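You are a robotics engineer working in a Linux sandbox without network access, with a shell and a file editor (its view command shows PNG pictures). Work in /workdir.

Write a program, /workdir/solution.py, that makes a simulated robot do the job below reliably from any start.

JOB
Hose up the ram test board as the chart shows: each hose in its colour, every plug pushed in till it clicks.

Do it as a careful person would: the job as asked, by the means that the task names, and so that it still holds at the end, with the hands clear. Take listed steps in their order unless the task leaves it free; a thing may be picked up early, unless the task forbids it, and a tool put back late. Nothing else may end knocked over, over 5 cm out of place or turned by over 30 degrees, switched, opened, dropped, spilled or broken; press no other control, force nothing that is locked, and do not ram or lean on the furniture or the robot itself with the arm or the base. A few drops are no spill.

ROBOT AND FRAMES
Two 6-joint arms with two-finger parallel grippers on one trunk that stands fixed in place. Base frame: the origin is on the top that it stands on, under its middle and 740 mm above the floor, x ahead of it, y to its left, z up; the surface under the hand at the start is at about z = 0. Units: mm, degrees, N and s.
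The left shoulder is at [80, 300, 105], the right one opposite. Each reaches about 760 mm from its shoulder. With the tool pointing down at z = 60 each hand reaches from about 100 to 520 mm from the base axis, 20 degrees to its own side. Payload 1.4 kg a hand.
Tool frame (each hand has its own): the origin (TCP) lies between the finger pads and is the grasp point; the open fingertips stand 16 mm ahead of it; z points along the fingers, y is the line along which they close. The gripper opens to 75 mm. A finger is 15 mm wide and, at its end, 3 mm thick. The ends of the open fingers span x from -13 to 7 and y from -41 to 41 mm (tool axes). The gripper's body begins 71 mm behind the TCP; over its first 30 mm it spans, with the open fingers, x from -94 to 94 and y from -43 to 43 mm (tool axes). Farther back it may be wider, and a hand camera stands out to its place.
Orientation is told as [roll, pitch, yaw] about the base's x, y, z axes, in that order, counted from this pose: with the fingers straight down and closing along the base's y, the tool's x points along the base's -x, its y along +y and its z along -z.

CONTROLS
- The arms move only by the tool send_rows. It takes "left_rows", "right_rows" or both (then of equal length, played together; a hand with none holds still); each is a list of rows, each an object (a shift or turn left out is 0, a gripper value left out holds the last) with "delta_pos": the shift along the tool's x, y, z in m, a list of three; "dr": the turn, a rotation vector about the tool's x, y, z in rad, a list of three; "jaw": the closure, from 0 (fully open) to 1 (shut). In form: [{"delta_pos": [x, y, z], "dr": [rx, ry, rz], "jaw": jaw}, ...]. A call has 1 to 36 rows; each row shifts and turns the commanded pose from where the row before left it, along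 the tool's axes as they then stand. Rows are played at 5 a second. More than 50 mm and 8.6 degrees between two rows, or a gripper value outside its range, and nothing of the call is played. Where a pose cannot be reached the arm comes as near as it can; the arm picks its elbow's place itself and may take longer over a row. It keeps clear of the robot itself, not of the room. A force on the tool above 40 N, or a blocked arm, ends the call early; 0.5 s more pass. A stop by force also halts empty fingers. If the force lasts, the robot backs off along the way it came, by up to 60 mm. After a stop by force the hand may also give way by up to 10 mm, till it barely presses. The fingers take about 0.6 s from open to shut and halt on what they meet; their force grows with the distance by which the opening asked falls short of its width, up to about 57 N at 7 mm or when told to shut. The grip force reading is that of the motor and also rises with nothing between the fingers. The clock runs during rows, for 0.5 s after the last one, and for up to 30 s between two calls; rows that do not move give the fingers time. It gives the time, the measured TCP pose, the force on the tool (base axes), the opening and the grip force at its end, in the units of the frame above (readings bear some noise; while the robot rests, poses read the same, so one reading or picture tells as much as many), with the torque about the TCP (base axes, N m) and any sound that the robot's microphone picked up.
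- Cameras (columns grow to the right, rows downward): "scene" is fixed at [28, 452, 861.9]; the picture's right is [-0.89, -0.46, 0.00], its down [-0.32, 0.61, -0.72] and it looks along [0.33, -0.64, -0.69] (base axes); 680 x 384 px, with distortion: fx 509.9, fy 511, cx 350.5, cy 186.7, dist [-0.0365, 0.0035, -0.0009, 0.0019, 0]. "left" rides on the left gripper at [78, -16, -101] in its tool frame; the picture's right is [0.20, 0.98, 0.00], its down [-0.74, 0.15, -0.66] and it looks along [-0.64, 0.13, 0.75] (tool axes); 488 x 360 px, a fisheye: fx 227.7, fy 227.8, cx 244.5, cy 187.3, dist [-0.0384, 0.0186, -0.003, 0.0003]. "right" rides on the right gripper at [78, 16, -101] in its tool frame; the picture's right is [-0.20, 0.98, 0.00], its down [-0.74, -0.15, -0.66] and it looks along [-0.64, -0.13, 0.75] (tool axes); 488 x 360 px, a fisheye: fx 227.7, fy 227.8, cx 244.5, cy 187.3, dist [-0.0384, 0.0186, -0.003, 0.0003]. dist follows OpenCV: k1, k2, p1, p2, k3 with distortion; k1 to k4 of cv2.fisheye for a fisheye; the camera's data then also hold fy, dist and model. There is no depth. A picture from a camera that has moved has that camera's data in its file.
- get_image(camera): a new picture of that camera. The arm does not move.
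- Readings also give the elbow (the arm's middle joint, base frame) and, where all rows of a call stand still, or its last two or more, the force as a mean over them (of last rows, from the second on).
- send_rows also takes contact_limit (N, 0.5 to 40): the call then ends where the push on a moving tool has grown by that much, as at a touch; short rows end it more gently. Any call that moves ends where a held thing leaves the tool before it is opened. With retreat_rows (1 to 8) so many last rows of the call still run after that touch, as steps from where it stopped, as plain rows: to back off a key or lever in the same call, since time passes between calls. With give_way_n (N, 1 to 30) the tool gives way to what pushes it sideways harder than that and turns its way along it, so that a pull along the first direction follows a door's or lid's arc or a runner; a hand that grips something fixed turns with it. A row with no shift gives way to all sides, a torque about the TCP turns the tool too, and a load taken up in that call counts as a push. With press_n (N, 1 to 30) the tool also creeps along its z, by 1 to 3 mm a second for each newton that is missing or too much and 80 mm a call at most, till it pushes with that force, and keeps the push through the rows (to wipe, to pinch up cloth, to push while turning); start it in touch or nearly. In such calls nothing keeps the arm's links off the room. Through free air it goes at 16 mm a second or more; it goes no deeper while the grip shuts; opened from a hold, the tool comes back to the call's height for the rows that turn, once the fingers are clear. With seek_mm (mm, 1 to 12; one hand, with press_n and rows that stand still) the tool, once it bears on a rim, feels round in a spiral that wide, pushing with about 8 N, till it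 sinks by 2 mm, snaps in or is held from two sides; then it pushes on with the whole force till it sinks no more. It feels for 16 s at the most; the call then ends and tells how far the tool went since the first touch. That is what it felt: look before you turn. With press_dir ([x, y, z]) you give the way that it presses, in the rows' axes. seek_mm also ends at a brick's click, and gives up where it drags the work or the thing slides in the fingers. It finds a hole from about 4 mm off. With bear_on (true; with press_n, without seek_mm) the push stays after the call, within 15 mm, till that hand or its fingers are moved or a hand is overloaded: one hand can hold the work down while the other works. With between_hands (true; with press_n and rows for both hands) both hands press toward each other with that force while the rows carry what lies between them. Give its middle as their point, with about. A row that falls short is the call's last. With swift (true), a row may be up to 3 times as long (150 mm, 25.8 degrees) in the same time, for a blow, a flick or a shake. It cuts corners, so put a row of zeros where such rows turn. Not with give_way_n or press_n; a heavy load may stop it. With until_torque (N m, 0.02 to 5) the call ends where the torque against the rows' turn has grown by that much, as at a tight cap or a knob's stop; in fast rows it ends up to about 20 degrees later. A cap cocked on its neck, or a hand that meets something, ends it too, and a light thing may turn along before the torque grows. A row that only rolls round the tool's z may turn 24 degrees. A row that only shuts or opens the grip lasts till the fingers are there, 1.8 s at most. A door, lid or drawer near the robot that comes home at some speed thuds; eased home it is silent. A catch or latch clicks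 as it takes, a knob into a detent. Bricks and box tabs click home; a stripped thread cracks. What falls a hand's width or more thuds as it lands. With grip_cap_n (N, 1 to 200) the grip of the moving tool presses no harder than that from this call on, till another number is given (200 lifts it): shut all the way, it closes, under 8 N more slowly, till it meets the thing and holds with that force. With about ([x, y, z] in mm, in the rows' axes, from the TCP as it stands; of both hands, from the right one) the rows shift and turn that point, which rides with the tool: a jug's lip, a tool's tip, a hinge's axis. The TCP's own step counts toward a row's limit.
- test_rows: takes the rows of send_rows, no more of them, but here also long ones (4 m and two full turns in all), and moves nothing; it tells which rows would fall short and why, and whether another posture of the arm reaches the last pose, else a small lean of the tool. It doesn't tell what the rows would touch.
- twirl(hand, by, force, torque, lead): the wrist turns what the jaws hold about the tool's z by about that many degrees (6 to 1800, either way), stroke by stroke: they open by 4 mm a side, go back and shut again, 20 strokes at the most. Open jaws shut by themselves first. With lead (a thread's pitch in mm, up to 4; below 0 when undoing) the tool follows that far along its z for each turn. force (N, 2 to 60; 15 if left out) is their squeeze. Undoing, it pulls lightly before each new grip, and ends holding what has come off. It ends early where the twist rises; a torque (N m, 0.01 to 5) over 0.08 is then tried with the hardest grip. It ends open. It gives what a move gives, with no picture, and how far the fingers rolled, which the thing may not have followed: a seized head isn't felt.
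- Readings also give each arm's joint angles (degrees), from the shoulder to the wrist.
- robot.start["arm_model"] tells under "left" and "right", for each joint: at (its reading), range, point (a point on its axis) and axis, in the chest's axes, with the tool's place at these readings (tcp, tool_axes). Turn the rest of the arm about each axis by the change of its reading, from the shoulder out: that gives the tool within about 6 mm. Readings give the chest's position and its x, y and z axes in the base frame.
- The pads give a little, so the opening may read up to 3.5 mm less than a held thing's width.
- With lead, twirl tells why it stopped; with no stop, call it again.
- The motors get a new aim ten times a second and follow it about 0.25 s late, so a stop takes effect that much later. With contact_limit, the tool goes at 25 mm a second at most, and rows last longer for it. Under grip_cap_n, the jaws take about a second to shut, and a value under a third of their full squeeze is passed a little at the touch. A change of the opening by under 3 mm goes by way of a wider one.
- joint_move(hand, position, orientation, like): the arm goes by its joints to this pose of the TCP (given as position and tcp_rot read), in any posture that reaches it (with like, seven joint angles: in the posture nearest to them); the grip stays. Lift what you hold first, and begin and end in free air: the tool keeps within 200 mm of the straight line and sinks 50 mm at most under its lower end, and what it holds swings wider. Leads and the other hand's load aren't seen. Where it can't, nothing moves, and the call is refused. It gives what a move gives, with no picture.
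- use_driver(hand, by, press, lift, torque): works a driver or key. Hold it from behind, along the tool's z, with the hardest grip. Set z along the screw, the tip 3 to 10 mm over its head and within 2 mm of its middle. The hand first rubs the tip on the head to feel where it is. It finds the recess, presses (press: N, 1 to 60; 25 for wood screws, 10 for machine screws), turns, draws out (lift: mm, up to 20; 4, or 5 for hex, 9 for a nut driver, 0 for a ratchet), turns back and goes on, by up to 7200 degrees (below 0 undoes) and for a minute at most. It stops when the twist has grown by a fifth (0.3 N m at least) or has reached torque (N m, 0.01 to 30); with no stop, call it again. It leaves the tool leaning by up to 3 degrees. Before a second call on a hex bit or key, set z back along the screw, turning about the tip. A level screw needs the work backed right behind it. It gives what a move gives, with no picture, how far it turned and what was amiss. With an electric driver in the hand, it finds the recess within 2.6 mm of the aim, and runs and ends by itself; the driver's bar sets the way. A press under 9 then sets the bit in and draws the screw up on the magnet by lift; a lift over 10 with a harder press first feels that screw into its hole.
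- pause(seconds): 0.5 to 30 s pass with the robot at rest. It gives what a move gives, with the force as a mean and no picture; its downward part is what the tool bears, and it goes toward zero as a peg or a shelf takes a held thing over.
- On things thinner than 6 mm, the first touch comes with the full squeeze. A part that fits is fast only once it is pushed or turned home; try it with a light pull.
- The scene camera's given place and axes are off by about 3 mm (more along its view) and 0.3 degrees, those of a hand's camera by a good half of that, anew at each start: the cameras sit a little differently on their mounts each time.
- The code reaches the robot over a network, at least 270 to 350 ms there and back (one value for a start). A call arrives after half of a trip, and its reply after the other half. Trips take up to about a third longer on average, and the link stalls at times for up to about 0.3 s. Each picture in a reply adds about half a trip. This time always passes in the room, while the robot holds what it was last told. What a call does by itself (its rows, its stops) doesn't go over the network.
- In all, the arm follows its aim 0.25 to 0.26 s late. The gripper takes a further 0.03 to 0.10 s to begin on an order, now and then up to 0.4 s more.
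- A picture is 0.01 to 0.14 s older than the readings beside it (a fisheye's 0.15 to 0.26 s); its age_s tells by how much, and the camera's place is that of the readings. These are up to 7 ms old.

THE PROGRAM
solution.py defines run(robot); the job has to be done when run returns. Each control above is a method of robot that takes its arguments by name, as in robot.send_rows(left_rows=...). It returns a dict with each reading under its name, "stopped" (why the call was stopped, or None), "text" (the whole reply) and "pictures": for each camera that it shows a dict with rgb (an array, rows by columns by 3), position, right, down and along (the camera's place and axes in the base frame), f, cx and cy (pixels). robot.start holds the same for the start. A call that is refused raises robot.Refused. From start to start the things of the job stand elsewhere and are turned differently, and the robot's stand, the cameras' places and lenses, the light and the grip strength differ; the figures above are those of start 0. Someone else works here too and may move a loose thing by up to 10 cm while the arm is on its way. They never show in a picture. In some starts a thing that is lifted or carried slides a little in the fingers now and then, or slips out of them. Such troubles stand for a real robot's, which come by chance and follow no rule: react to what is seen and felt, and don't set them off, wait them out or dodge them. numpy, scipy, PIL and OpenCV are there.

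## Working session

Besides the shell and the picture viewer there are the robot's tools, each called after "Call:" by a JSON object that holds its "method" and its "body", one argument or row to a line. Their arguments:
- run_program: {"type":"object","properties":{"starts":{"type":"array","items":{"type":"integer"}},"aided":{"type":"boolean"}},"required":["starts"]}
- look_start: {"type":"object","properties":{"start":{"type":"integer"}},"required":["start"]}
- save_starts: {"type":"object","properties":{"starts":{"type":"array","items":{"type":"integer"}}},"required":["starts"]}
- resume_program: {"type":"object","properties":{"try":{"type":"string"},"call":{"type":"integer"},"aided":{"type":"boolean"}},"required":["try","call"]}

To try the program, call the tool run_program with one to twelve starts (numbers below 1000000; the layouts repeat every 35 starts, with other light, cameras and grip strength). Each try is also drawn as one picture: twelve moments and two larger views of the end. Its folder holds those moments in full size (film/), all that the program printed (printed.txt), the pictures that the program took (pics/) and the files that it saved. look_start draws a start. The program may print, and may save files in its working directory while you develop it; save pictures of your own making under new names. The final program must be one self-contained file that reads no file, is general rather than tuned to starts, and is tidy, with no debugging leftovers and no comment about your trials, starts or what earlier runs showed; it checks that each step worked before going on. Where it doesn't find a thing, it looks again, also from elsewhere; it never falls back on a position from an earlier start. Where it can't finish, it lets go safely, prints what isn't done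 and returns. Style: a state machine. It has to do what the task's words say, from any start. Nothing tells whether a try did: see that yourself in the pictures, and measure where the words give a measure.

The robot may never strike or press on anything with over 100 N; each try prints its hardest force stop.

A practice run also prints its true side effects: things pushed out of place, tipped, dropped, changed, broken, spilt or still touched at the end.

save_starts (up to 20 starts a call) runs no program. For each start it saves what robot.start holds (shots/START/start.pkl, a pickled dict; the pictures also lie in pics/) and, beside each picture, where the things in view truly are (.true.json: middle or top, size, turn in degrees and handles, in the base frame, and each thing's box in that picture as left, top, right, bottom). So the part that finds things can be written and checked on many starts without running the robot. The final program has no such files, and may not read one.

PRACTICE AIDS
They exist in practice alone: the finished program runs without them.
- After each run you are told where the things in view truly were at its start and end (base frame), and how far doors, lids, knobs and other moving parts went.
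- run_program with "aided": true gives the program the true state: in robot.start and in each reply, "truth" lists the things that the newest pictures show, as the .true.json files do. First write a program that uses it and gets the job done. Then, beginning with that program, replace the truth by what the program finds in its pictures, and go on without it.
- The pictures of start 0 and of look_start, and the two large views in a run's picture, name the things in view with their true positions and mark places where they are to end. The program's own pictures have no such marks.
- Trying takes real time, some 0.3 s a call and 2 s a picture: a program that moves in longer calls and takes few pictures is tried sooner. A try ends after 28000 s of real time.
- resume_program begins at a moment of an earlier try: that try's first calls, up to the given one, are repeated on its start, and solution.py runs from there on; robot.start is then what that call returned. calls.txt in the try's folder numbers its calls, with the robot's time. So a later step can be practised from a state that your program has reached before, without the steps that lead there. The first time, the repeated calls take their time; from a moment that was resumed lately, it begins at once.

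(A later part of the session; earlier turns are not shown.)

View /workdir/view/a.png

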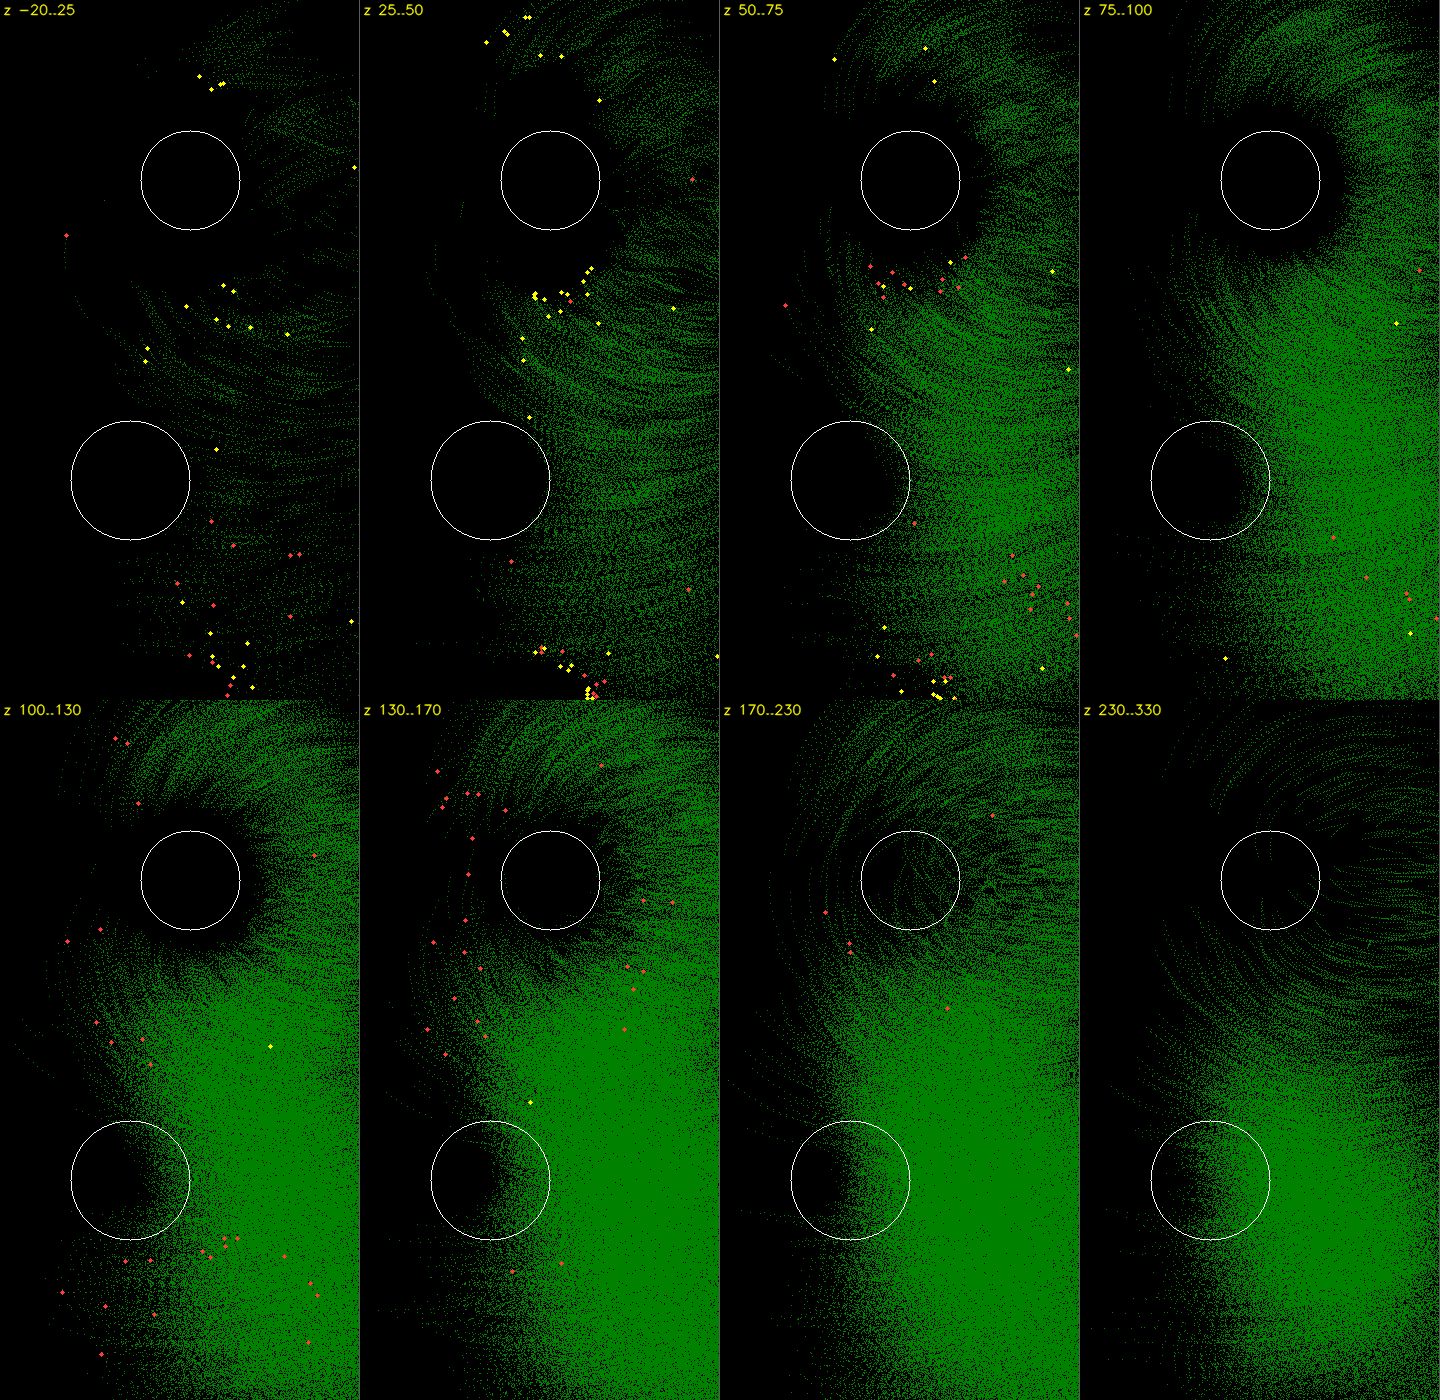

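```bash
cd /workdir; wc -l lib/*.py; cat lib/10_geometry.py lib/20_survey.py
```

```text
  244 lib/10_geometry.py
  135 lib/20_survey.py
  134 lib/30_room.py
  191 lib/35_plugs.py
  332 lib/40_rig.py
  508 lib/70_job.py
    4 lib/90_main.py
 1548 total
from contextlib import suppress
from functools import reduce

import cv2
import numpy as np
from scipy.sparse.csgraph import dijkstra
from scipy.spatial.transform import Rotation as Rot

# ---------------------------------------------------------------- geometry (mm, degrees); most of it works on stacks

UP = np.array([0.0, 0.0, 1.0])
TOOL_DOWN = np.diag([-1.0, 1.0, -1.0])
RANDOM = np.random.default_rng(0)


def about(axis, deg):
    """Rotation about the x, y or z axis (0, 1, 2)."""
    a, i, j = np.radians(deg), (axis + 1) % 3, (axis + 2) % 3
    R = np.zeros(np.shape(a) + (3, 3))
    R[..., axis, axis] = 1
    R[..., i, i] = R[..., j, j] = np.cos(a)
    R[..., j, i], R[..., i, j] = np.sin(a), -np.sin(a)
    return R


def turn(vector):
    return cv2.Rodrigues(np.radians(np.asarray(vector, float)))[0]


def rotvec(R):
    return Rot.from_matrix(R).as_rotvec(degrees=True)


def pose(R, p):
    T = np.zeros(np.broadcast_shapes(np.shape(R)[:-2], np.shape(p)[:-1]) + (4, 4))
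    T[..., :3, :3], T[..., :3, 3], T[..., 3, 3] = R, p, 1
    return T


def inv(T):
    R = np.swapaxes(T[..., :3, :3], -1, -2)
    return pose(R, -(R @ T[..., :3, 3:])[..., 0])


def apply(T, points):
    """Points given in the frame T; for a stack of frames, a list of points for each."""
    origin = T[:3, 3] if T.ndim == 2 else T[..., None, :3, 3]
    return np.asarray(points, float) @ np.swapaxes(T[..., :3, :3], -1, -2) + origin


def shifted(T, by):
    return pose(T[..., :3, :3], T[..., :3, 3] + by)


def backed(T, by):
    return shifted(T, -by * T[..., :3, 2])


def nudged(T, step):
    """T turned (first three numbers) and shifted (last three) along its own axes."""
    return T @ pose(turn(step[:3]), step[3:6])


def between(A, B, t):
    return pose(A[:3, :3] @ turn(t * rotvec(A[:3, :3].T @ B[:3, :3])), A[:3, 3] + t * (B[:3, 3] - A[:3, 3]))


def gap(A, B):
    """Distance and angle between two poses."""
    cos = ((A[..., :3, :3] * B[..., :3, :3]).sum((-1, -2)) - 1) / 2
    return norm(A[..., :3, 3] - B[..., :3, 3]), np.degrees(np.arccos(np.clip(cos, -1, 1)))


def norm(v):
    return np.sqrt(dot(v, v))


def dot(a, b):
    return np.einsum('...i,...i', a, b)


def unit(v):
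    v = np.asarray(v, float)
    return v / np.maximum(norm(v), 1e-9)[..., None]


def heading(v):
    return np.degrees(np.arctan2(v[..., 1], v[..., 0]))


def toward(deg):
    return about(2, deg)[..., 0]


def wrap(deg):
    return (deg + 180) % 360 - 180


def spread(low, high, n):
    return RANDOM.uniform(low, high, (n, *np.shape(low)))


def sphere(n):
    """Directions spread evenly all round."""
    z = np.linspace(-1, 1, n)[:, None]
    return toward(137.508 * np.arange(n)) * np.sqrt(1 - z * z) + z * UP


def facing(yaw, lean, roll=0.0):
    """Tool axes with the fingers leaning forward from straight down, toward the heading yaw."""
    return about(2, yaw) @ about(1, -lean) @ TOOL_DOWN @ about(2, roll)


def jacobian(f, x, step):
    y = f(x)
    return y, np.array([(f(x + step * e) - y) / step for e in np.eye(len(x))]).T


# ---------------------------------------------------------------- arm kinematics

SIDE = {'left': -1.0, 'right': 1.0}
OTHER = {'left': 'right', 'right': 'left'}
LOW = np.array([-148.0, -88.0, 20.0, -88.0, 2.0, -118.0])
HIGH = np.array([173.0, 118.0, 175.0, 88.0, 178.0, 118.0])
UPPER_ARM, FOREARM, WRIST_LINK = 264.0, np.array([245.0, 0.0, 60.0]), 74.0
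FLANGE = np.array([[0.0, 0.0, 1.0], [0.0, 1.0, 0.0], [-1.0, 0.0, 0.0]])
WRIST_TO_TCP = np.array([44.0, 0.0, 166.3])
DRAWN_FOOT = {hand: np.array([60.0, -300.0 * side, 105.0]) for hand, side in SIDE.items()}
FOOT = dict(DRAWN_FOOT)  # where each arm truly stands, as far as the survey knows


def chain(hand, q):
    """The places of shoulder, elbow and the two wrist joints, their axes, and the tool's pose."""
    s, q = SIDE[hand], np.moveaxis(np.asarray(q, float), -1, 0)
    R = about(2, s * q[0])
    across, shoulder = R[..., 1], FOOT[hand] + 20 * R[..., 0]
    R = R @ about(1, q[1])
    elbow = shoulder + UPPER_ARM * R[..., 2]
    R = R @ about(1, q[2] - 90)
    bend = elbow + R @ FOREARM
    R = R @ about(1, q[3])
    wrist, swing = bend + WRIST_LINK * R[..., 0], -s * R[..., 2]
    R = R @ about(2, -s * (q[4] - 90)) @ about(0, s * q[5]) @ FLANGE
    return (np.stack([shoulder, elbow, bend, wrist], -2), np.stack([across, across, across, swing], -2),
            pose(R, wrist + R @ WRIST_TO_TCP))


def forward(hand, q):
    return chain(hand, q)[2]


def inverse(hand, T):
    """Joint angles for a tool pose; where it is out of reach, the elbow's lies beyond its range."""
    s, R = SIDE[hand], T[..., :3, :3]
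    wrist = T[..., :3, 3] - R @ WRIST_TO_TCP - FOOT[hand]
    base = heading(wrist)
    M = about(2, -base) @ R @ FLANGE.T
    swing = np.arcsin(np.clip(M[..., 1, 0], -1, 1))
    dip, roll = np.arctan2(-M[..., 2, 0], M[..., 0, 0]), np.arctan2(-M[..., 1, 2], M[..., 1, 1])
    r, z = norm(wrist[..., :2]) - 20 - WRIST_LINK * np.cos(dip), wrist[..., 2] + WRIST_LINK * np.sin(dip)
    a, b, d = UPPER_ARM, norm(FOREARM), np.hypot(r, z)
    lift = np.arctan2(r, z) - np.arccos(np.clip((a * a + d * d - b * b) / (2 * a * d), -1, 1))
    elbow = np.arccos(np.clip((d * d - a * a - b * b) / (2 * a * b), -1, 1)) + np.arctan2(FOREARM[2], FOREARM[0])
    return np.degrees(np.stack([s * np.radians(base), lift, elbow, dip - lift - elbow + np.pi / 2,
                                np.pi / 2 - s * swing, s * roll], -1))


def slack(q):
    """How far the joint nearest to an end of its range is from it."""
    return np.minimum(q - LOW, HIGH - q).min(-1)


def gravity_torques(hand, q):
    """Rough load (N m) on the four joints that gravity bends."""
    joints, axes, T = chain(hand, q)
    shoulder, elbow, bend, wrist = np.moveaxis(joints, -2, 0)
    centres = np.stack([(shoulder + elbow) / 2, (elbow + bend) / 2, wrist, wrist + 10 * T[..., :3, 2],
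                        wrist + T[..., :3, :3] @ [5, 0, 75]], -2)
    carried = np.triu(np.tile([1.4, 1.0, 0.45, 0.4, 0.7], (4, 1)))
    levers = carried @ centres - carried.sum(1)[:, None] * joints
    return 9.81e-3 * (levers[..., 0] * axes[..., 1] - levers[..., 1] * axes[..., 0])


# ---------------------------------------------------------------- cameras

class Picture:
    """A picture with its lens model; T is the camera's pose (right, down, along)."""

    def __init__(self, data):
        self.rgb = data['rgb']
        self.f, self.centre = np.array([data['f'], data['fy']]), np.array([data['cx'], data['cy']]) - 0.5
        self.k, self.fisheye = np.array(data['dist'], float), data['model'] == 'fisheye'
        u, _, vt = np.linalg.svd(np.array([data['right'], data['down'], data['along']], float).T)
        self.T = pose(u @ vt, data['position'])

    def project(self, points, T=None):
        T = self.T if T is None else T
        d, k = (np.asarray(points, float) - T[:3, 3]) @ T[:3, :3], self.k
        x, y, z = d[..., 0], d[..., 1], d[..., 2]
        if self.fisheye:
            r = np.maximum(np.hypot(x, y), 1e-9)
            angle = np.arctan2(r, z)
            a2 = angle * angle
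            g = angle * (1 + a2 * (k[0] + a2 * (k[1] + a2 * (k[2] + a2 * k[3])))) / r
            u, v = x * g, y * g
        else:
            z = np.maximum(z, 1e-3)
            a, b = x / z, y / z
            r2 = a * a + b * b
            g = 1 + r2 * (k[0] + r2 * (k[1] + r2 * k[4]))
            u = a * g + 2 * k[2] * a * b + k[3] * (r2 + 2 * a * a)
            v = b * g + k[2] * (r2 + 2 * b * b) + 2 * k[3] * a * b
        return np.stack([u, v], -1) * self.f + self.centre

    def rays(self, pixels):
        m, k = (np.asarray(pixels, float) - self.centre) / self.f, self.k
        if self.fisheye:
            r = np.maximum(norm(m), 1e-9)
            angle = r
            for _ in range(8):
                a2 = angle * angle
                angle = r / (1 + a2 * (k[0] + a2 * (k[1] + a2 * (k[2] + a2 * k[3]))))
            d = np.concatenate([m * (np.sin(angle) / r)[..., None], np.cos(angle)[..., None]], -1)
        else:
            m = cv2.undistortPoints(m.reshape(-1, 1, 2), np.eye(3), k).reshape(m.shape)
            d = unit(np.concatenate([m, np.ones(m.shape[:-1] + (1,))], -1))
        return d @ self.T[:3, :3].T

    def on_level(self, pixels, z):
        """Where the rays through these pixels meet the level z."""
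        d, eye = self.rays(pixels), self.T[:3, 3]
        return eye + d * ((z - eye[2]) / np.minimum(d[..., 2], -1e-3))[..., None]

    def sample(self, points, image=None, T=None):
        """The picture's values (or those of an image of its size) at a grid of points in the room."""
        uv = self.project(points, T).astype(np.float32)
        image = self.rgb.astype(np.float32) if image is None else image
        return cv2.remap(image, uv[..., 0], uv[..., 1], cv2.INTER_LINEAR)


def level_grid(centre, half_x, half_y, step):
    x, y = np.meshgrid(np.arange(-half_x, half_x + 1e-6, step), np.arange(-half_y, half_y + 1e-6, step), indexing='ij')
    return np.stack([x, y, np.zeros_like(x)], -1) + centre


# ---------------------------------------------------------------- the board, and the arms' true poses

PORTS = {'NOSE1': (55, 107, 41), 'TAIL1': (55, 27, 41), 'TAIL2': (55, -27, 41), 'NOSE2': (55, -107, 41), 'OUT': (-55, 145, 43),
         'P': (-55, 55, 43), 'A1': (-55, 13, 43), 'B1': (-55, -29, 43), 'A2': (-55, -71, 43), 'B2': (-55, -113, 43)}
PORT_POINTS = np.array(list(PORTS.values()), float)
PORT_HEIGHT = PORT_POINTS[:, 2].mean()


def ring_kernel(inner, outer, step):
    n = int(14 / step)
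    r = np.hypot(*np.mgrid[-n:n + 1, -n:n + 1]) * step
    k = np.clip((r - inner) / step + 0.5, 0, 1) * np.clip((outer - r) / step + 0.5, 0, 1)
    return (k / k.sum()).astype(np.float32)


def find_rings(picture, T, grid):
    """Centres of the brass rings of free ports on a level grid, as seen from the camera pose T."""
    step = norm(grid[0, 1] - grid[0, 0])
    im = picture.sample(grid, T=T)
    yellow = ((im[..., 0] + im[..., 1]) / 2 - im[..., 2]) / (cv2.blur(im.mean(2), (int(25 / step),) * 2) + 25)

    def mean(image, inner, outer):
        return cv2.filter2D(image, -1, ring_kernel(inner, outer, step))

    ring, hole = mean(yellow, 4.2, 7.8), mean(yellow, -1, 3)
    score = ring - 0.25 * hole - 0.75 * mean(yellow, 10, 13)
    clutter = np.sqrt(np.maximum(mean(yellow ** 2, 10.5, 13) - mean(yellow, 10.5, 13) ** 2, 0))
    peaks = (score == cv2.dilate(score, np.ones((11, 11)))) & (score - clutter > 0.04) & (ring - hole > 0.01)
    i, j = np.array(np.nonzero(peaks[1:-1, 1:-1])) + 1
    centres = grid[i, j]
    for before, after, axis in ((score[i - 1, j], score[i + 1, j], grid[1, 0] - grid[0, 0]),
                                (score[i, j - 1], score[i, j + 1], grid[0, 1] - grid[0, 0])):
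        centres = centres + np.outer((before - after) / np.minimum(before - 2 * score[i, j] + after, -1e-9) / 2, axis)
    return centres


def match_rings(rings, ports, reach):
    """For each port the ring that it is in the best near-rigid fit (or -1), and the fit's score."""
    seen, model = rings[:, 0] + 1j * rings[:, 1], ports[:, 0] + 1j * ports[:, 1]
    pairs = np.argwhere(np.abs(seen[:, None] - model) < reach)
    best, match = 0.0, np.full(len(ports), -1)
    for n, (i, j) in enumerate(pairs):
        for k, l in pairs[:n]:
            scale = (seen[i] - seen[k]) / (model[j] - model[l]) if j != l else 0
            if abs(scale - 1) < 0.2:
                d = np.abs(((model - model[j]) * scale + seen[i])[:, None] - seen)
                score = np.exp(-(d.min(1) / 7) ** 2).sum() - 0.3 * abs(seen[i] - model[j]) / reach
                if score > best:
                    best, match = score, np.where(d.min(1) < 9, d.argmin(1), -1)
    return match, best


class Survey:
    """Kalman estimate of the board's place, the joints' sag, and each arm's joint offsets, camera mount and foot."""

    BOARD, SAG = slice(0, 3), slice(3, 7)
    JOINTS = {'left': slice(7, 13), 'right': slice(22, 28)}
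    MOUNT = {'left': slice(13, 19), 'right': slice(28, 34)}
    SHIFT = {'left': slice(19, 22), 'right': slice(34, 37)}
    WOBBLE = np.array([0.14] * 3 + [0.5] * 3)
    HOME = np.array([0.0, 25.0, 76.0, 80.0, 90.0, 0.0])

    def __init__(self, mounts):
        self.mounts = mounts
        arm = np.r_[0, 0.2, -0.7, np.zeros(9), 3, 0, 2.7]
        doubt = np.r_[0.5, 0.4, 0.5, 3.0, 2.0, 3.0, [0.15] * 3, [1.3] * 3, [1.5] * 3]
        self.x = np.r_[300, -120, 0, 0.06, 0.13, 0.2, 0.9, arm, arm]
        self.P = np.diag(np.r_[200, 200, 2, 0.02, 0.04, 0.1, 0.25, doubt, doubt] ** 2)

    def board(self, x=None):
        bx, by, yaw = (self.x if x is None else x)[self.BOARD]
        return pose(about(2, yaw), [bx, by, 0])

    def port(self, name):
        return apply(self.board(), PORTS[name])

    def error(self, hand, q, x=None):
        """By how much the true joint angles exceed their readings q."""
        x = self.x if x is None else x
        return x[self.JOINTS[hand]] + (x[self.SAG] * gravity_torques(hand, q)) @ np.eye(6)[1:5]

    def mount(self, hand, x=None):
        return nudged(self.mounts[hand], (self.x if x is None else x)[self.MOUNT[hand]])

    def foot(self, hand, x):
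        """An arm is mounted so that its joints' offsets turn the tool at its home pose, but hardly shift it."""
        read, true = forward(hand, self.HOME + np.outer([0, 1], x[self.JOINTS[hand]]))[:, :3, 3]
        return DRAWN_FOOT[hand] + read - true + x[self.SHIFT[hand]]

    def camera(self, hand, q, x):
        return shifted(forward(hand, q + self.error(hand, q, x)), self.foot(hand, x) - FOOT[hand]) @ self.mount(hand, x)

    def learn(self, hand, q, picture, free, reach):
        """Finds the free ports in a hand's picture, learns from them and sets the picture's true pose."""
        picture.T = self.camera(hand, q, self.x)
        ports = apply(self.board(), PORT_POINTS[free])
        grid = apply(self.board(), level_grid(UP * PORT_HEIGHT, 70 + reach, 160 + reach, 1.0))
        rings = find_rings(picture, picture.T, grid)
        match, score = match_rings(rings, ports, reach)
        if score < (5.2 if reach > 100 else 3.5 if reach > 20 else 1.5):
            return 0
        x = np.r_[self.x, np.zeros(6)]
        P = np.diag(np.r_[np.zeros(len(self.x)), self.WOBBLE ** 2])
        P[:-6, :-6] = self.P
        prior, T = x.copy(), picture.T
        if reach > 100:
            x[:2] += (rings[match] - ports)[match >= 0, :2].mean(0)
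        for final in (False, False, True):
            points, pixels = PORT_POINTS[free][match >= 0], picture.project(rings[match[match >= 0]], T).ravel()

            def predict(v):
                return picture.project(apply(self.board(v), points), nudged(self.camera(hand, q, v), v[-6:])).ravel()

            y, H = jacobian(predict, x, 0.01)
            noise = np.eye(len(y)) * (0.3 if final else 0.8) ** 2
            gain = P @ H.T @ np.linalg.inv(H @ P @ H.T + noise)
            x = prior + gain @ (pixels - y - H @ (prior - x))
            T = nudged(self.camera(hand, q, x), x[-6:])
            if not final:
                grid = apply(self.board(x), level_grid(UP * PORT_HEIGHT, 75, 165, 1.0))
                rings = find_rings(picture, T, grid)
                if len(rings) < 2:
                    return 0
                d = norm((apply(self.board(x), PORT_POINTS[free])[:, None] - rings)[..., :2])
                match = np.where(d.min(1) < 3, d.argmin(1), -1)
                if (match >= 0).sum() < 2:
                    return 0
        if np.sqrt(np.mean((predict(x) - pixels) ** 2)) > 1.0 or np.abs(x[-6:] / self.WOBBLE).max() > 4:
            return 0
        self.x, self.P, picture.T = x[:-6], (P - gain @ H @ P)[:-6, :-6], T
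        FOOT.update({side: self.foot(side, self.x) for side in SIDE})
        self.wobble = x[-6:]
        return len(points)
```

```bash
cd /workdir; cat lib/30_room.py lib/35_plugs.py
```

```text
# ---------------------------------------------------------------- shapes: hands, arms, hoses and what is in the way

HOSE_LENGTH, PLUG_LENGTH, PLUG_RADIUS, PIN_LENGTH = 290.0, 42.0, 7.5, 8.0
OPENING = 75.0

# Balls as x, y, z, radius and the room that they want; a finger's y counts from its pad.
FINGER = np.array([[x, r - 0.5, z, r, room] for z, r, room, xs in (
    (14, 2, 2, (2, -8)), (4, 4.5, 3, (1, -9, -18)), (-12, 8.5, 5, (-3, -17, -30)), (-32, 13.5, 7, (-8, -28, -46)),
    (-48, 14, 9, (-10, -35, -58, -80))) for x in xs])
PALM = np.array([[x, y, -70, 19, 10] for x in (-14, -45, -77) for y in (-31, 0, 31)]
                + [[-44, 0, z, 30, 12] for z in (-105, -140)]
                + [[25, 5, -120, 11, 10], [55, 10, -115, 11, 10], [85, 16, -110, 18, 10]], float)
LINK_RADII = np.array([38, 35, 35, 40, 36, 36, 36, 40, 55, 42, 42, 42, 50, 50], float)
FINGERS, HAND, NEAR_LINKS = 2 * len(FINGER), 2 * len(FINGER) + len(PALM), 4

# Boxes in the board's frame, as two corners: its plate and blocks, then the wall and the neighbours.
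BLOCKS = np.array([[[-97, -180, -50], [97, 180, 10]], [[29, -178, 0], [71, 178, 42]],
                   [[-81, -134, 0], [-39, 76, 44]], [[-39, -110, 0], [-12, 10, 38]], [[-88, 124, 0], [-35, 164, 44]]], float)
AROUND = np.array([[[325, -2000, 0], [900, 2000, 900]], [[-130, 540, 0], [900, 2000, 70]],
                   [[110, 480, 0], [900, 2000, 300]], [[-50, -2000, 0], [900, -500, 900]]], float)
CHART, CHART_SLOPE = np.array([[120, -218, -50], [400, 218, 270]], float), 0.45
TRUNK = np.array([[0, 0, 20, 60], [0, 0, 55, 58], [0, 0, 90, 52]] + [[-0.3 * s, 0, 120 + s, 36] for s in range(0, 500, 35)])


def arm_balls(hand, q, opening):
    """Centres, radii and wanted room of the balls that stand for an arm, and its tool's pose."""
    joints, axes, T = chain(hand, q)
    shoulder, elbow, bend, wrist = np.moveaxis(joints, -2, 0)
    motor, base = -SIDE[hand] * axes[..., 3, :], FOOT[hand] + 0 * wrist
    crook = 45 * np.cross(unit(bend - elbow), axes[..., 0, :])
    links = [wrist, wrist + 35 * motor, wrist + 62 * motor, bend]
    links += [bend + t * (elbow - bend) + t * crook for t in (0.2, 0.4, 0.6, 0.8)]
    links += [elbow + t * (shoulder - elbow) for t in (0, 0.25, 0.5, 0.75)] + [base, base - 54 * UP]
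    finger = FINGER + [0, opening / 2, 0, 0, 0]
    parts = np.concatenate([finger, finger * [1, -1, 1, 1, 1], PALM * [1, SIDE[hand], 1, 1, 1]])
    return (np.concatenate([apply(T, parts[:, :3]), np.stack(links, -2)], -2), np.r_[parts[:, 3], LINK_RADII],
            np.r_[parts[:, 4], np.full(len(links), 15.0)], T)


def box_distance(points, box):
    d = np.abs(points - box.mean(0)) - (box[1] - box[0]) / 2
    return norm(np.maximum(d, 0)) + np.minimum(np.maximum(np.maximum(d[..., 0], d[..., 1]), d[..., 2]), 0)


def ball_distance(points, centres, radii):
    """From each point to the nearest of the balls."""
    a, b = points.astype(np.float32), centres.astype(np.float32)
    squares = dot(a, a)[..., None] + dot(b, b)[..., None, :] - 2 * a @ np.swapaxes(b, -1, -2)
    return (np.sqrt(np.maximum(squares, 0)) - np.asarray(radii, np.float32)).min(-1)


def along(plug, s):
    """The point on a plug's axis s behind its tip. A plug's pose has its origin at the tip and z toward the hose."""
    return plug[..., :3, 3] + s * plug[..., :3, 2]


def leaning(plug):
    """The way that a hose leaves a held plug: it is bent somewhat away from the hand, along the plug's x."""
    return unit(plug[..., :3, 2] + 0.35 * plug[..., :3, 0])


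def hanging(plug, drift=None):
    """The tip of the far plug of a hose that dangles from this one, and points along that hose.

    Drift is how far that tip was seen to be off its usual place: outward, sideways and up."""
    lean = leaning(plug)
    rise, rises = np.degrees(np.arcsin(np.clip(lean[..., 2], -1, 1))), [-90, -65, -20, 10, 40, 70]
    out, drop = np.interp(rise, rises, [0, 60, 110, 128, 136, 132]), np.interp(rise, rises, [353, 338, 300, 268, 235, 205])
    offset = np.stack([out, 0 * out, -drop], -1) + (0 if drift is None else drift)
    tip = along(plug, 21) + (about(2, heading(lean)) @ offset[..., None])[..., 0]
    knots = np.stack([along(plug, PLUG_LENGTH), along(plug, PLUG_LENGTH) + 90 * lean, tip + 220 * UP, tip], -2)
    t = np.linspace(0.15, 1, 14)[:, None]
    return tip, np.hstack([(1 - t) ** 3, 3 * t * (1 - t) ** 2, 3 * t * t * (1 - t), t ** 3]) @ knots


def arch(a, b):
    """Points along a hose that stands between the ports at a and b."""
    t = np.linspace(0, np.pi, 25)[:, None]
    height = 2 * HOSE_LENGTH / np.pi - norm(b - a) / 2 - 4
    return (a + b) / 2 + np.cos(t) * (a - b) / 2 + UP * (PLUG_LENGTH - PIN_LENGTH + height * np.sin(t))


class Room:
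    """The things that stand still: table, board, chart, the robot's trunk and the hoses that are in."""

    def __init__(self, survey):
        self.survey, self.chart = survey, CHART * [1, 3, 1]
        self.links, self.free = [], np.ones(len(PORTS), bool)

    def board_found(self):
        self.chart = CHART

    def occupy(self, port, taken=True):
        self.free[list(PORTS).index(port)] = not taken

    def to_chart(self, points):
        p = apply(inv(self.survey.board()), points)
        return 0.91 * box_distance(p - CHART_SLOPE * p[..., 2:] * [1, 0, 0], self.chart)

    def things(self, points):
        """Distance from the nearest hard thing on the table."""
        p, d = apply(inv(self.survey.board()), points), self.to_chart(points)
        for box in (*BLOCKS, *AROUND):
            d = np.minimum(d, box_distance(p, box))
        d = np.minimum(d, ball_distance(points, TRUNK[:, :3], TRUNK[:, 3]))
        if not self.free.all():
            plugs = PORT_POINTS[~self.free][:, None] + np.outer([7, 17, 27], UP)
            d = np.minimum(d, ball_distance(p, plugs.reshape(-1, 3), PLUG_RADIUS))
        return d

    def hard(self, points):
        return np.minimum(self.things(points), points[..., 2])

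    def resting(self, points):
        """These points, each at the height of the axis of a plug that lies there on the table or the board."""
        p, z = apply(inv(self.survey.board()), points)[..., :2], 0.0
        for low, high in BLOCKS:
            z = np.maximum(z, high[2] * ((p > low[:2]) & (p < high[:2])).all(-1))
        return points * [1, 1, 0] + np.multiply.outer(z + PLUG_RADIUS, UP)

    def arches(self):
        return np.reshape([arch(*map(self.survey.port, link)) for link in self.links], (-1, 3))

    def soft(self, points):
        """Distance from the nearest hose that is in."""
        return ball_distance(points, self.arches(), 4.0) if self.links else np.full(points.shape[:-1], 999.0)

    def leeway(self, points, ends, balls, above=0.0):
        """How near the lines from near these points to their ends come to a ball or, above that height, a thing."""
        line = (points + 18 * unit(ends - points))[..., None, :]
        line = line + np.linspace(0, 1, 24)[:, None] ** 1.5 * (ends[..., None, :] - line)
        return np.minimum(ball_distance(line, *balls), np.where(line[..., 2] > above, self.things(line), 99)).min(-1)


# ---------------------------------------------------------------- seeing plugs

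WOOD = np.array([165.0, 130.0, 90.0])
SLEEVE_MIDDLE = 31.0


def wood_colour(rgb):
    """The middle colour of the bench top in a picture, if it shows enough of it."""
    pixels = rgb[::3, ::3].reshape(-1, 3).astype(float)
    r, g, b = pixels.T
    wood = pixels[(g > 60) & (r > 1.03 * g) & (r < 1.55 * g) & (b < 0.85 * g) & (b > 0.45 * g)]
    return np.median(wood, 0) if len(wood) > 0.08 * len(pixels) else None


def shares(rgb):
    """For each hose colour, and for bare metal, how much each pixel of a balanced picture belongs to it."""
    def behind(image):
        return cv2.morphologyEx(cv2.blur(image, (3, 3)), cv2.MORPH_CLOSE, cv2.getStructuringElement(cv2.MORPH_ELLIPSE, (35, 35)))

    r, g, b = rgb.astype(np.float32).transpose(2, 0, 1)
    top, warmth = np.maximum(np.maximum(r, g), b) + 1, (r - b) / (r + b + 20)
    ground = np.clip(behind(warmth), -0.2, 0.27)
    orange = np.clip(((r - g) / (r + g + 20) - 0.15) / 0.14, 0, 1)
    blue = np.clip(((ground - warmth) / (ground + 0.5) - 0.31) / 0.31, 0, 1)
    dark = np.clip((np.log(np.minimum(behind(top), 170) / top) - 0.2) / 0.4, 0, 1)
    black = dark * np.clip((0.245 - warmth) / 0.09, 0, 1) * (1 - cv2.dilate(np.maximum(blue, orange), np.ones((3, 3))))
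    metal = np.clip((0.26 - np.abs(warmth)) / 0.13, 0, 1) * np.clip((top - 65) / 35, 0, 1)
    return {'orange': orange, 'blue': blue, 'black': black, 'metal': metal, 'shade': -np.log(np.minimum(top, 190) + 10)}


def patch(lengths, widths, radius=0.0):
    """Points on a plug: behind its tip, to its side, and toward the eye, as far as they lie on a round of that radius."""
    return np.array([[s, u, np.sqrt(max(radius ** 2 - u ** 2, 0))] for s in lengths for u in widths])


# Pairs of patches, in the hose's colour and beside it: both sides of the sleeve, both of the hose, and the sleeve's end.
PATCHES = [patch(lengths, side * np.array(widths))
           for lengths, pair in (((26, 29, 32, 35), ((2.5, 4.2, 5.5), (7.5, 9.0))), ((45, 50, 55, 60, 65), ((0.5, 2.0), (4.0, 5.6))))
           for side in (1, -1) for widths in pair]
PATCHES += [patch((23.1, 24.8), (-4, -1.3, 1.3, 4), 6.5), patch((20.9, 19.2), (-4, -1.3, 1.3, 4), 7.0)]
PATCH_POINTS = np.concatenate(PATCHES) - [SLEEVE_MIDDLE, 0, 0]
PATCH_MEANS = np.repeat(np.diag([1 / len(p) for p in PATCHES]), [len(p) for p in PATCHES], 0)
METAL_POINTS = np.concatenate([patch((3, 7), (0,), 2.2), patch((13, 16, 19), (-2.5, 2.5), 7.0)]) - [SLEEVE_MIDDLE, 0, 0]


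def features(picture, colour, centres, axes):
    """For plugs with their sleeves at these centres: the contrast of each pair of patches, and the metal's showing."""
    side = unit(np.cross(axes, picture.T[:3, 3] - centres))
    frames = np.stack([axes, side, np.cross(side, axes)], 1)
    points = centres[:, None] + PATCH_POINTS @ frames
    own = picture.sample(points, picture.shares[colour]) @ PATCH_MEANS
    contrast = own[:, ::2] - own[:, 1::2]
    if colour == 'black':  # it may stand before dark things, so any step in shade counts
        shade = picture.sample(points, picture.shares['shade']) @ PATCH_MEANS
        step = shade[:, ::2] - shade[:, 1::2]
        contrast = 1.45 * step / (np.abs(step) + [0.45, 0.45, 0.25, 0.25, 0.45]) * own[:, [0, 2, 8]].mean(1, keepdims=True)
    metal = picture.sample(centres[:, None] + METAL_POINTS @ frames, picture.shares['metal']).mean(1)
    return np.column_stack([contrast, np.clip(metal / 0.5, 0.35 * np.clip(2 * axes[:, 2] - 0.4, 0, 1), 1)])


def likeness(pictures, colour, centres, axes):
    """Near 1 for a plug that shows well in all the pictures, and about a half or less where there is none."""
    parts = np.concatenate([[features(p, colour, centres[i:i + 4000], axes[i:i + 4000]) for p in pictures]
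                            for i in range(0, len(centres), 4000)], 1)
    parts = (parts + np.sqrt(parts * parts + 0.04)) / 2
    return np.exp((np.log(parts) @ [0.2, 0.2, 0.11, 0.11, 0.2, 0.18]).mean(0))


def plug_pose(centre, axis):
    side = unit(np.cross(UP + [1e-6, 0, 0], axis))
    return pose(np.column_stack([np.cross(side, axis), side, axis]), centre - SLEEVE_MIDDLE * axis)


def score_of(pictures, colour, plug):
    return likeness(pictures, colour, along(plug, SLEEVE_MIDDLE)[None], plug[None, :3, 2])[0]


def refine(pictures, colour, plug, level=False):
    """The best pose near this one, by a shrinking random search; a level plug keeps its height."""
    freedom = np.array([1, 1, 0 if level else 1])
    mean, root = np.r_[along(plug, SLEEVE_MIDDLE), plug[:3, 2]], np.diag(np.r_[3.0 * freedom, 0.15 * freedom])
    for _ in range(10):
        tries = mean + RANDOM.normal(size=(300, 6)) @ root.T
        tries[:, 3:] = unit(tries[:, 3:])
        best = tries[np.argsort(-likeness(pictures, colour, tries[:, :3], tries[:, 3:]))[:40]]
        mean = best.mean(0)
        root = np.linalg.cholesky(np.cov(best.T) + 0.15 * root @ root.T + 1e-9 * np.eye(6))
    return plug_pose(mean[:3], unit(mean[3:]))


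def find_plugs(pictures, colour, points, axes, count, level=False):
    """Scores and poses of plugs with their sleeve near one of the points and their hose along one of the axes."""
    def filled(offsets):
        return np.min([np.concatenate([p.sample(part[:, None] + offsets @ p.T[:3, :3].T, p.shares[colour]).mean(1)
                                       for part in np.array_split(points, len(points) // 30000 + 1)])
                       for p in pictures], 0) if len(points) else np.zeros(0)

    points = points[filled(np.zeros((1, 3))) > 0.4]
    ring = toward(np.arange(0, 360, 45))
    blob = filled(4 * ring) - 0.6 * filled(14 * ring)
    points = points[np.argsort(-blob)[:min(600, (blob > 0.25).sum())]]
    if not len(points):
        return []
    scores = likeness(pictures, colour, np.repeat(points, len(axes), 0), np.tile(axes, (len(points), 1)))
    scores, found = scores.reshape(len(points), -1), []
    while len(found) < count and scores.max() > 0.25:
        i, j = np.unravel_index(scores.argmax(), scores.shape)
        plug = refine(pictures, colour, plug_pose(points[i], axes[j]), level)
        found.append((score_of(pictures, colour, plug), plug))
        scores[(norm(points - points[i]) < 8) | (norm(points - along(plug, SLEEVE_MIDDLE)) < 14)] = 0
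    return sorted(found, key=lambda item: -item[0])


def trace(pictures, colour, plug):
    """Points along the first stretch of a plug's hose, by a beam search for a thin line in all the pictures."""
    paths, ways, scores = along(plug, PLUG_LENGTH)[None, None], plug[None, :3, 2], np.zeros(1)
    for _ in range(8):
        parents = np.resize(np.arange(len(paths)), 6000)
        new = unit(ways[parents] + RANDOM.normal(0, 0.17, (len(parents), 3)))
        points = paths[parents, -1:] + new[:, None] * np.array([[4.7], [9.3], [14.0]])
        scores = scores[parents] - 2 * norm(new - ways[parents]) ** 2
        for p in pictures:
            side, image = 6 * unit(np.cross(new, p.T[:3, 3] - points[:, 1]))[:, None], p.shares[colour]
            beside = np.maximum(p.sample(points + side, image), p.sample(points - side, image))
            scores += np.maximum(p.sample(points, image) - beside, 0).mean(1)
        best = np.argsort(-scores)[:150]
        paths, ways, scores = np.concatenate([paths[parents], points], 1)[best], new[best], scores[best]
    return paths[:30].mean(0)


def clutter(picture, plug):
    """How much of the places for the fingers, on both sides of a lying plug, is taken by hoses."""
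    places = apply(plug, [[4, side * y, s] for side in (1, -1) for y in (11, 14, 17) for s in (16, 21, 26, 31)])
    return sum(picture.sample(places[None], picture.shares[colour]).mean() for colour in ('orange', 'blue', 'black'))


def hidden(picture, points, room):
    """Whether each point lies outside the picture, or behind something."""
    eye, off = picture.T[:3, 3], picture.project(points) - picture.centre
    outside = (norm(off) > 0.485 * picture.rgb.shape[1]) | (off[..., 1] < 3 - picture.centre[1])
    centres, radii = (np.concatenate(parts) for parts in zip(*picture.arms))
    far = norm(centres - eye) > radii + 25
    return outside | (room.leeway(points, eye + 0 * points, (centres[far], radii[far]), 12) < 1)


# ---------------------------------------------------------------- holding plugs

BITE, HOVER = 26.0, 55.0
SLANTS = np.arange(52.0, 64.1, 2.0)  # at others, the hand's body meets the hose or its camera the table
HEADINGS = np.arange(-180.0, 180.0, 5.0)


def grip_at(slant, depth=7.0):
    """A plug's pose in the tool's frame. When the plug stands upright, the fingers lean by slant from straight down."""
    R = np.swapaxes(facing(0, slant), -1, -2)
    return pose(R, np.array([-5, 0, depth]) - BITE * R[..., 2])


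def squeezed(grip):
    """The pose that a plug between the open fingers takes when they shut, with its x pointing away from the hand."""
    R = facing(0, slant_of(grip)).T @ about(2, 180 * (slant_of(grip) < 0))
    return pose(R, along(grip, BITE) * [1, 0, 1] - BITE * R[:, 2])


def slant_of(grip):
    return np.degrees(np.arctan2(-grip[..., 0, 2], -grip[..., 2, 2]))


def holding(plugs, headings, grip):
    """Tool poses that hold plugs with this grip, turned about the plugs' axes."""
    return plugs @ pose(about(2, headings), np.zeros(3)) @ inv(grip)


def approaches(plug, headings, slants, depth, upright=0.0):
    """Tool poses on the way to a plug: hovering, close to it, and round it. Upright eases the slant farther off."""
    ease = np.clip(90 * np.sign(slants) - slants, -upright, upright)
    return np.stack([backed(holding(plug, headings, grip_at(slants + ease, depth)), HOVER),
                     holding(plug, headings, grip_at(slants + ease / 4, depth) @ pose(np.eye(3), np.multiply.outer(
                         np.sign(slants), [20, 0, 0]))),
                     holding(plug, headings, grip_at(slants, depth))], -3)


def twist(plugs, far_headings, finals, span):
    """By how much a hose ends up twisted that hangs from these plugs and is taken by its far plug at these headings.

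    Finals are the headings that the near and the far plug end with, and span that of the way between their ports."""
    start = heading(leaning(plugs))
    across = (toward(start + 90)[..., None, :] @ plugs[..., :3, :3])[..., 0, :]
    return wrap(finals[0] + heading(across) - start - 90) + wrap(finals[1] - far_headings) - 2 * wrap(span - start)
```

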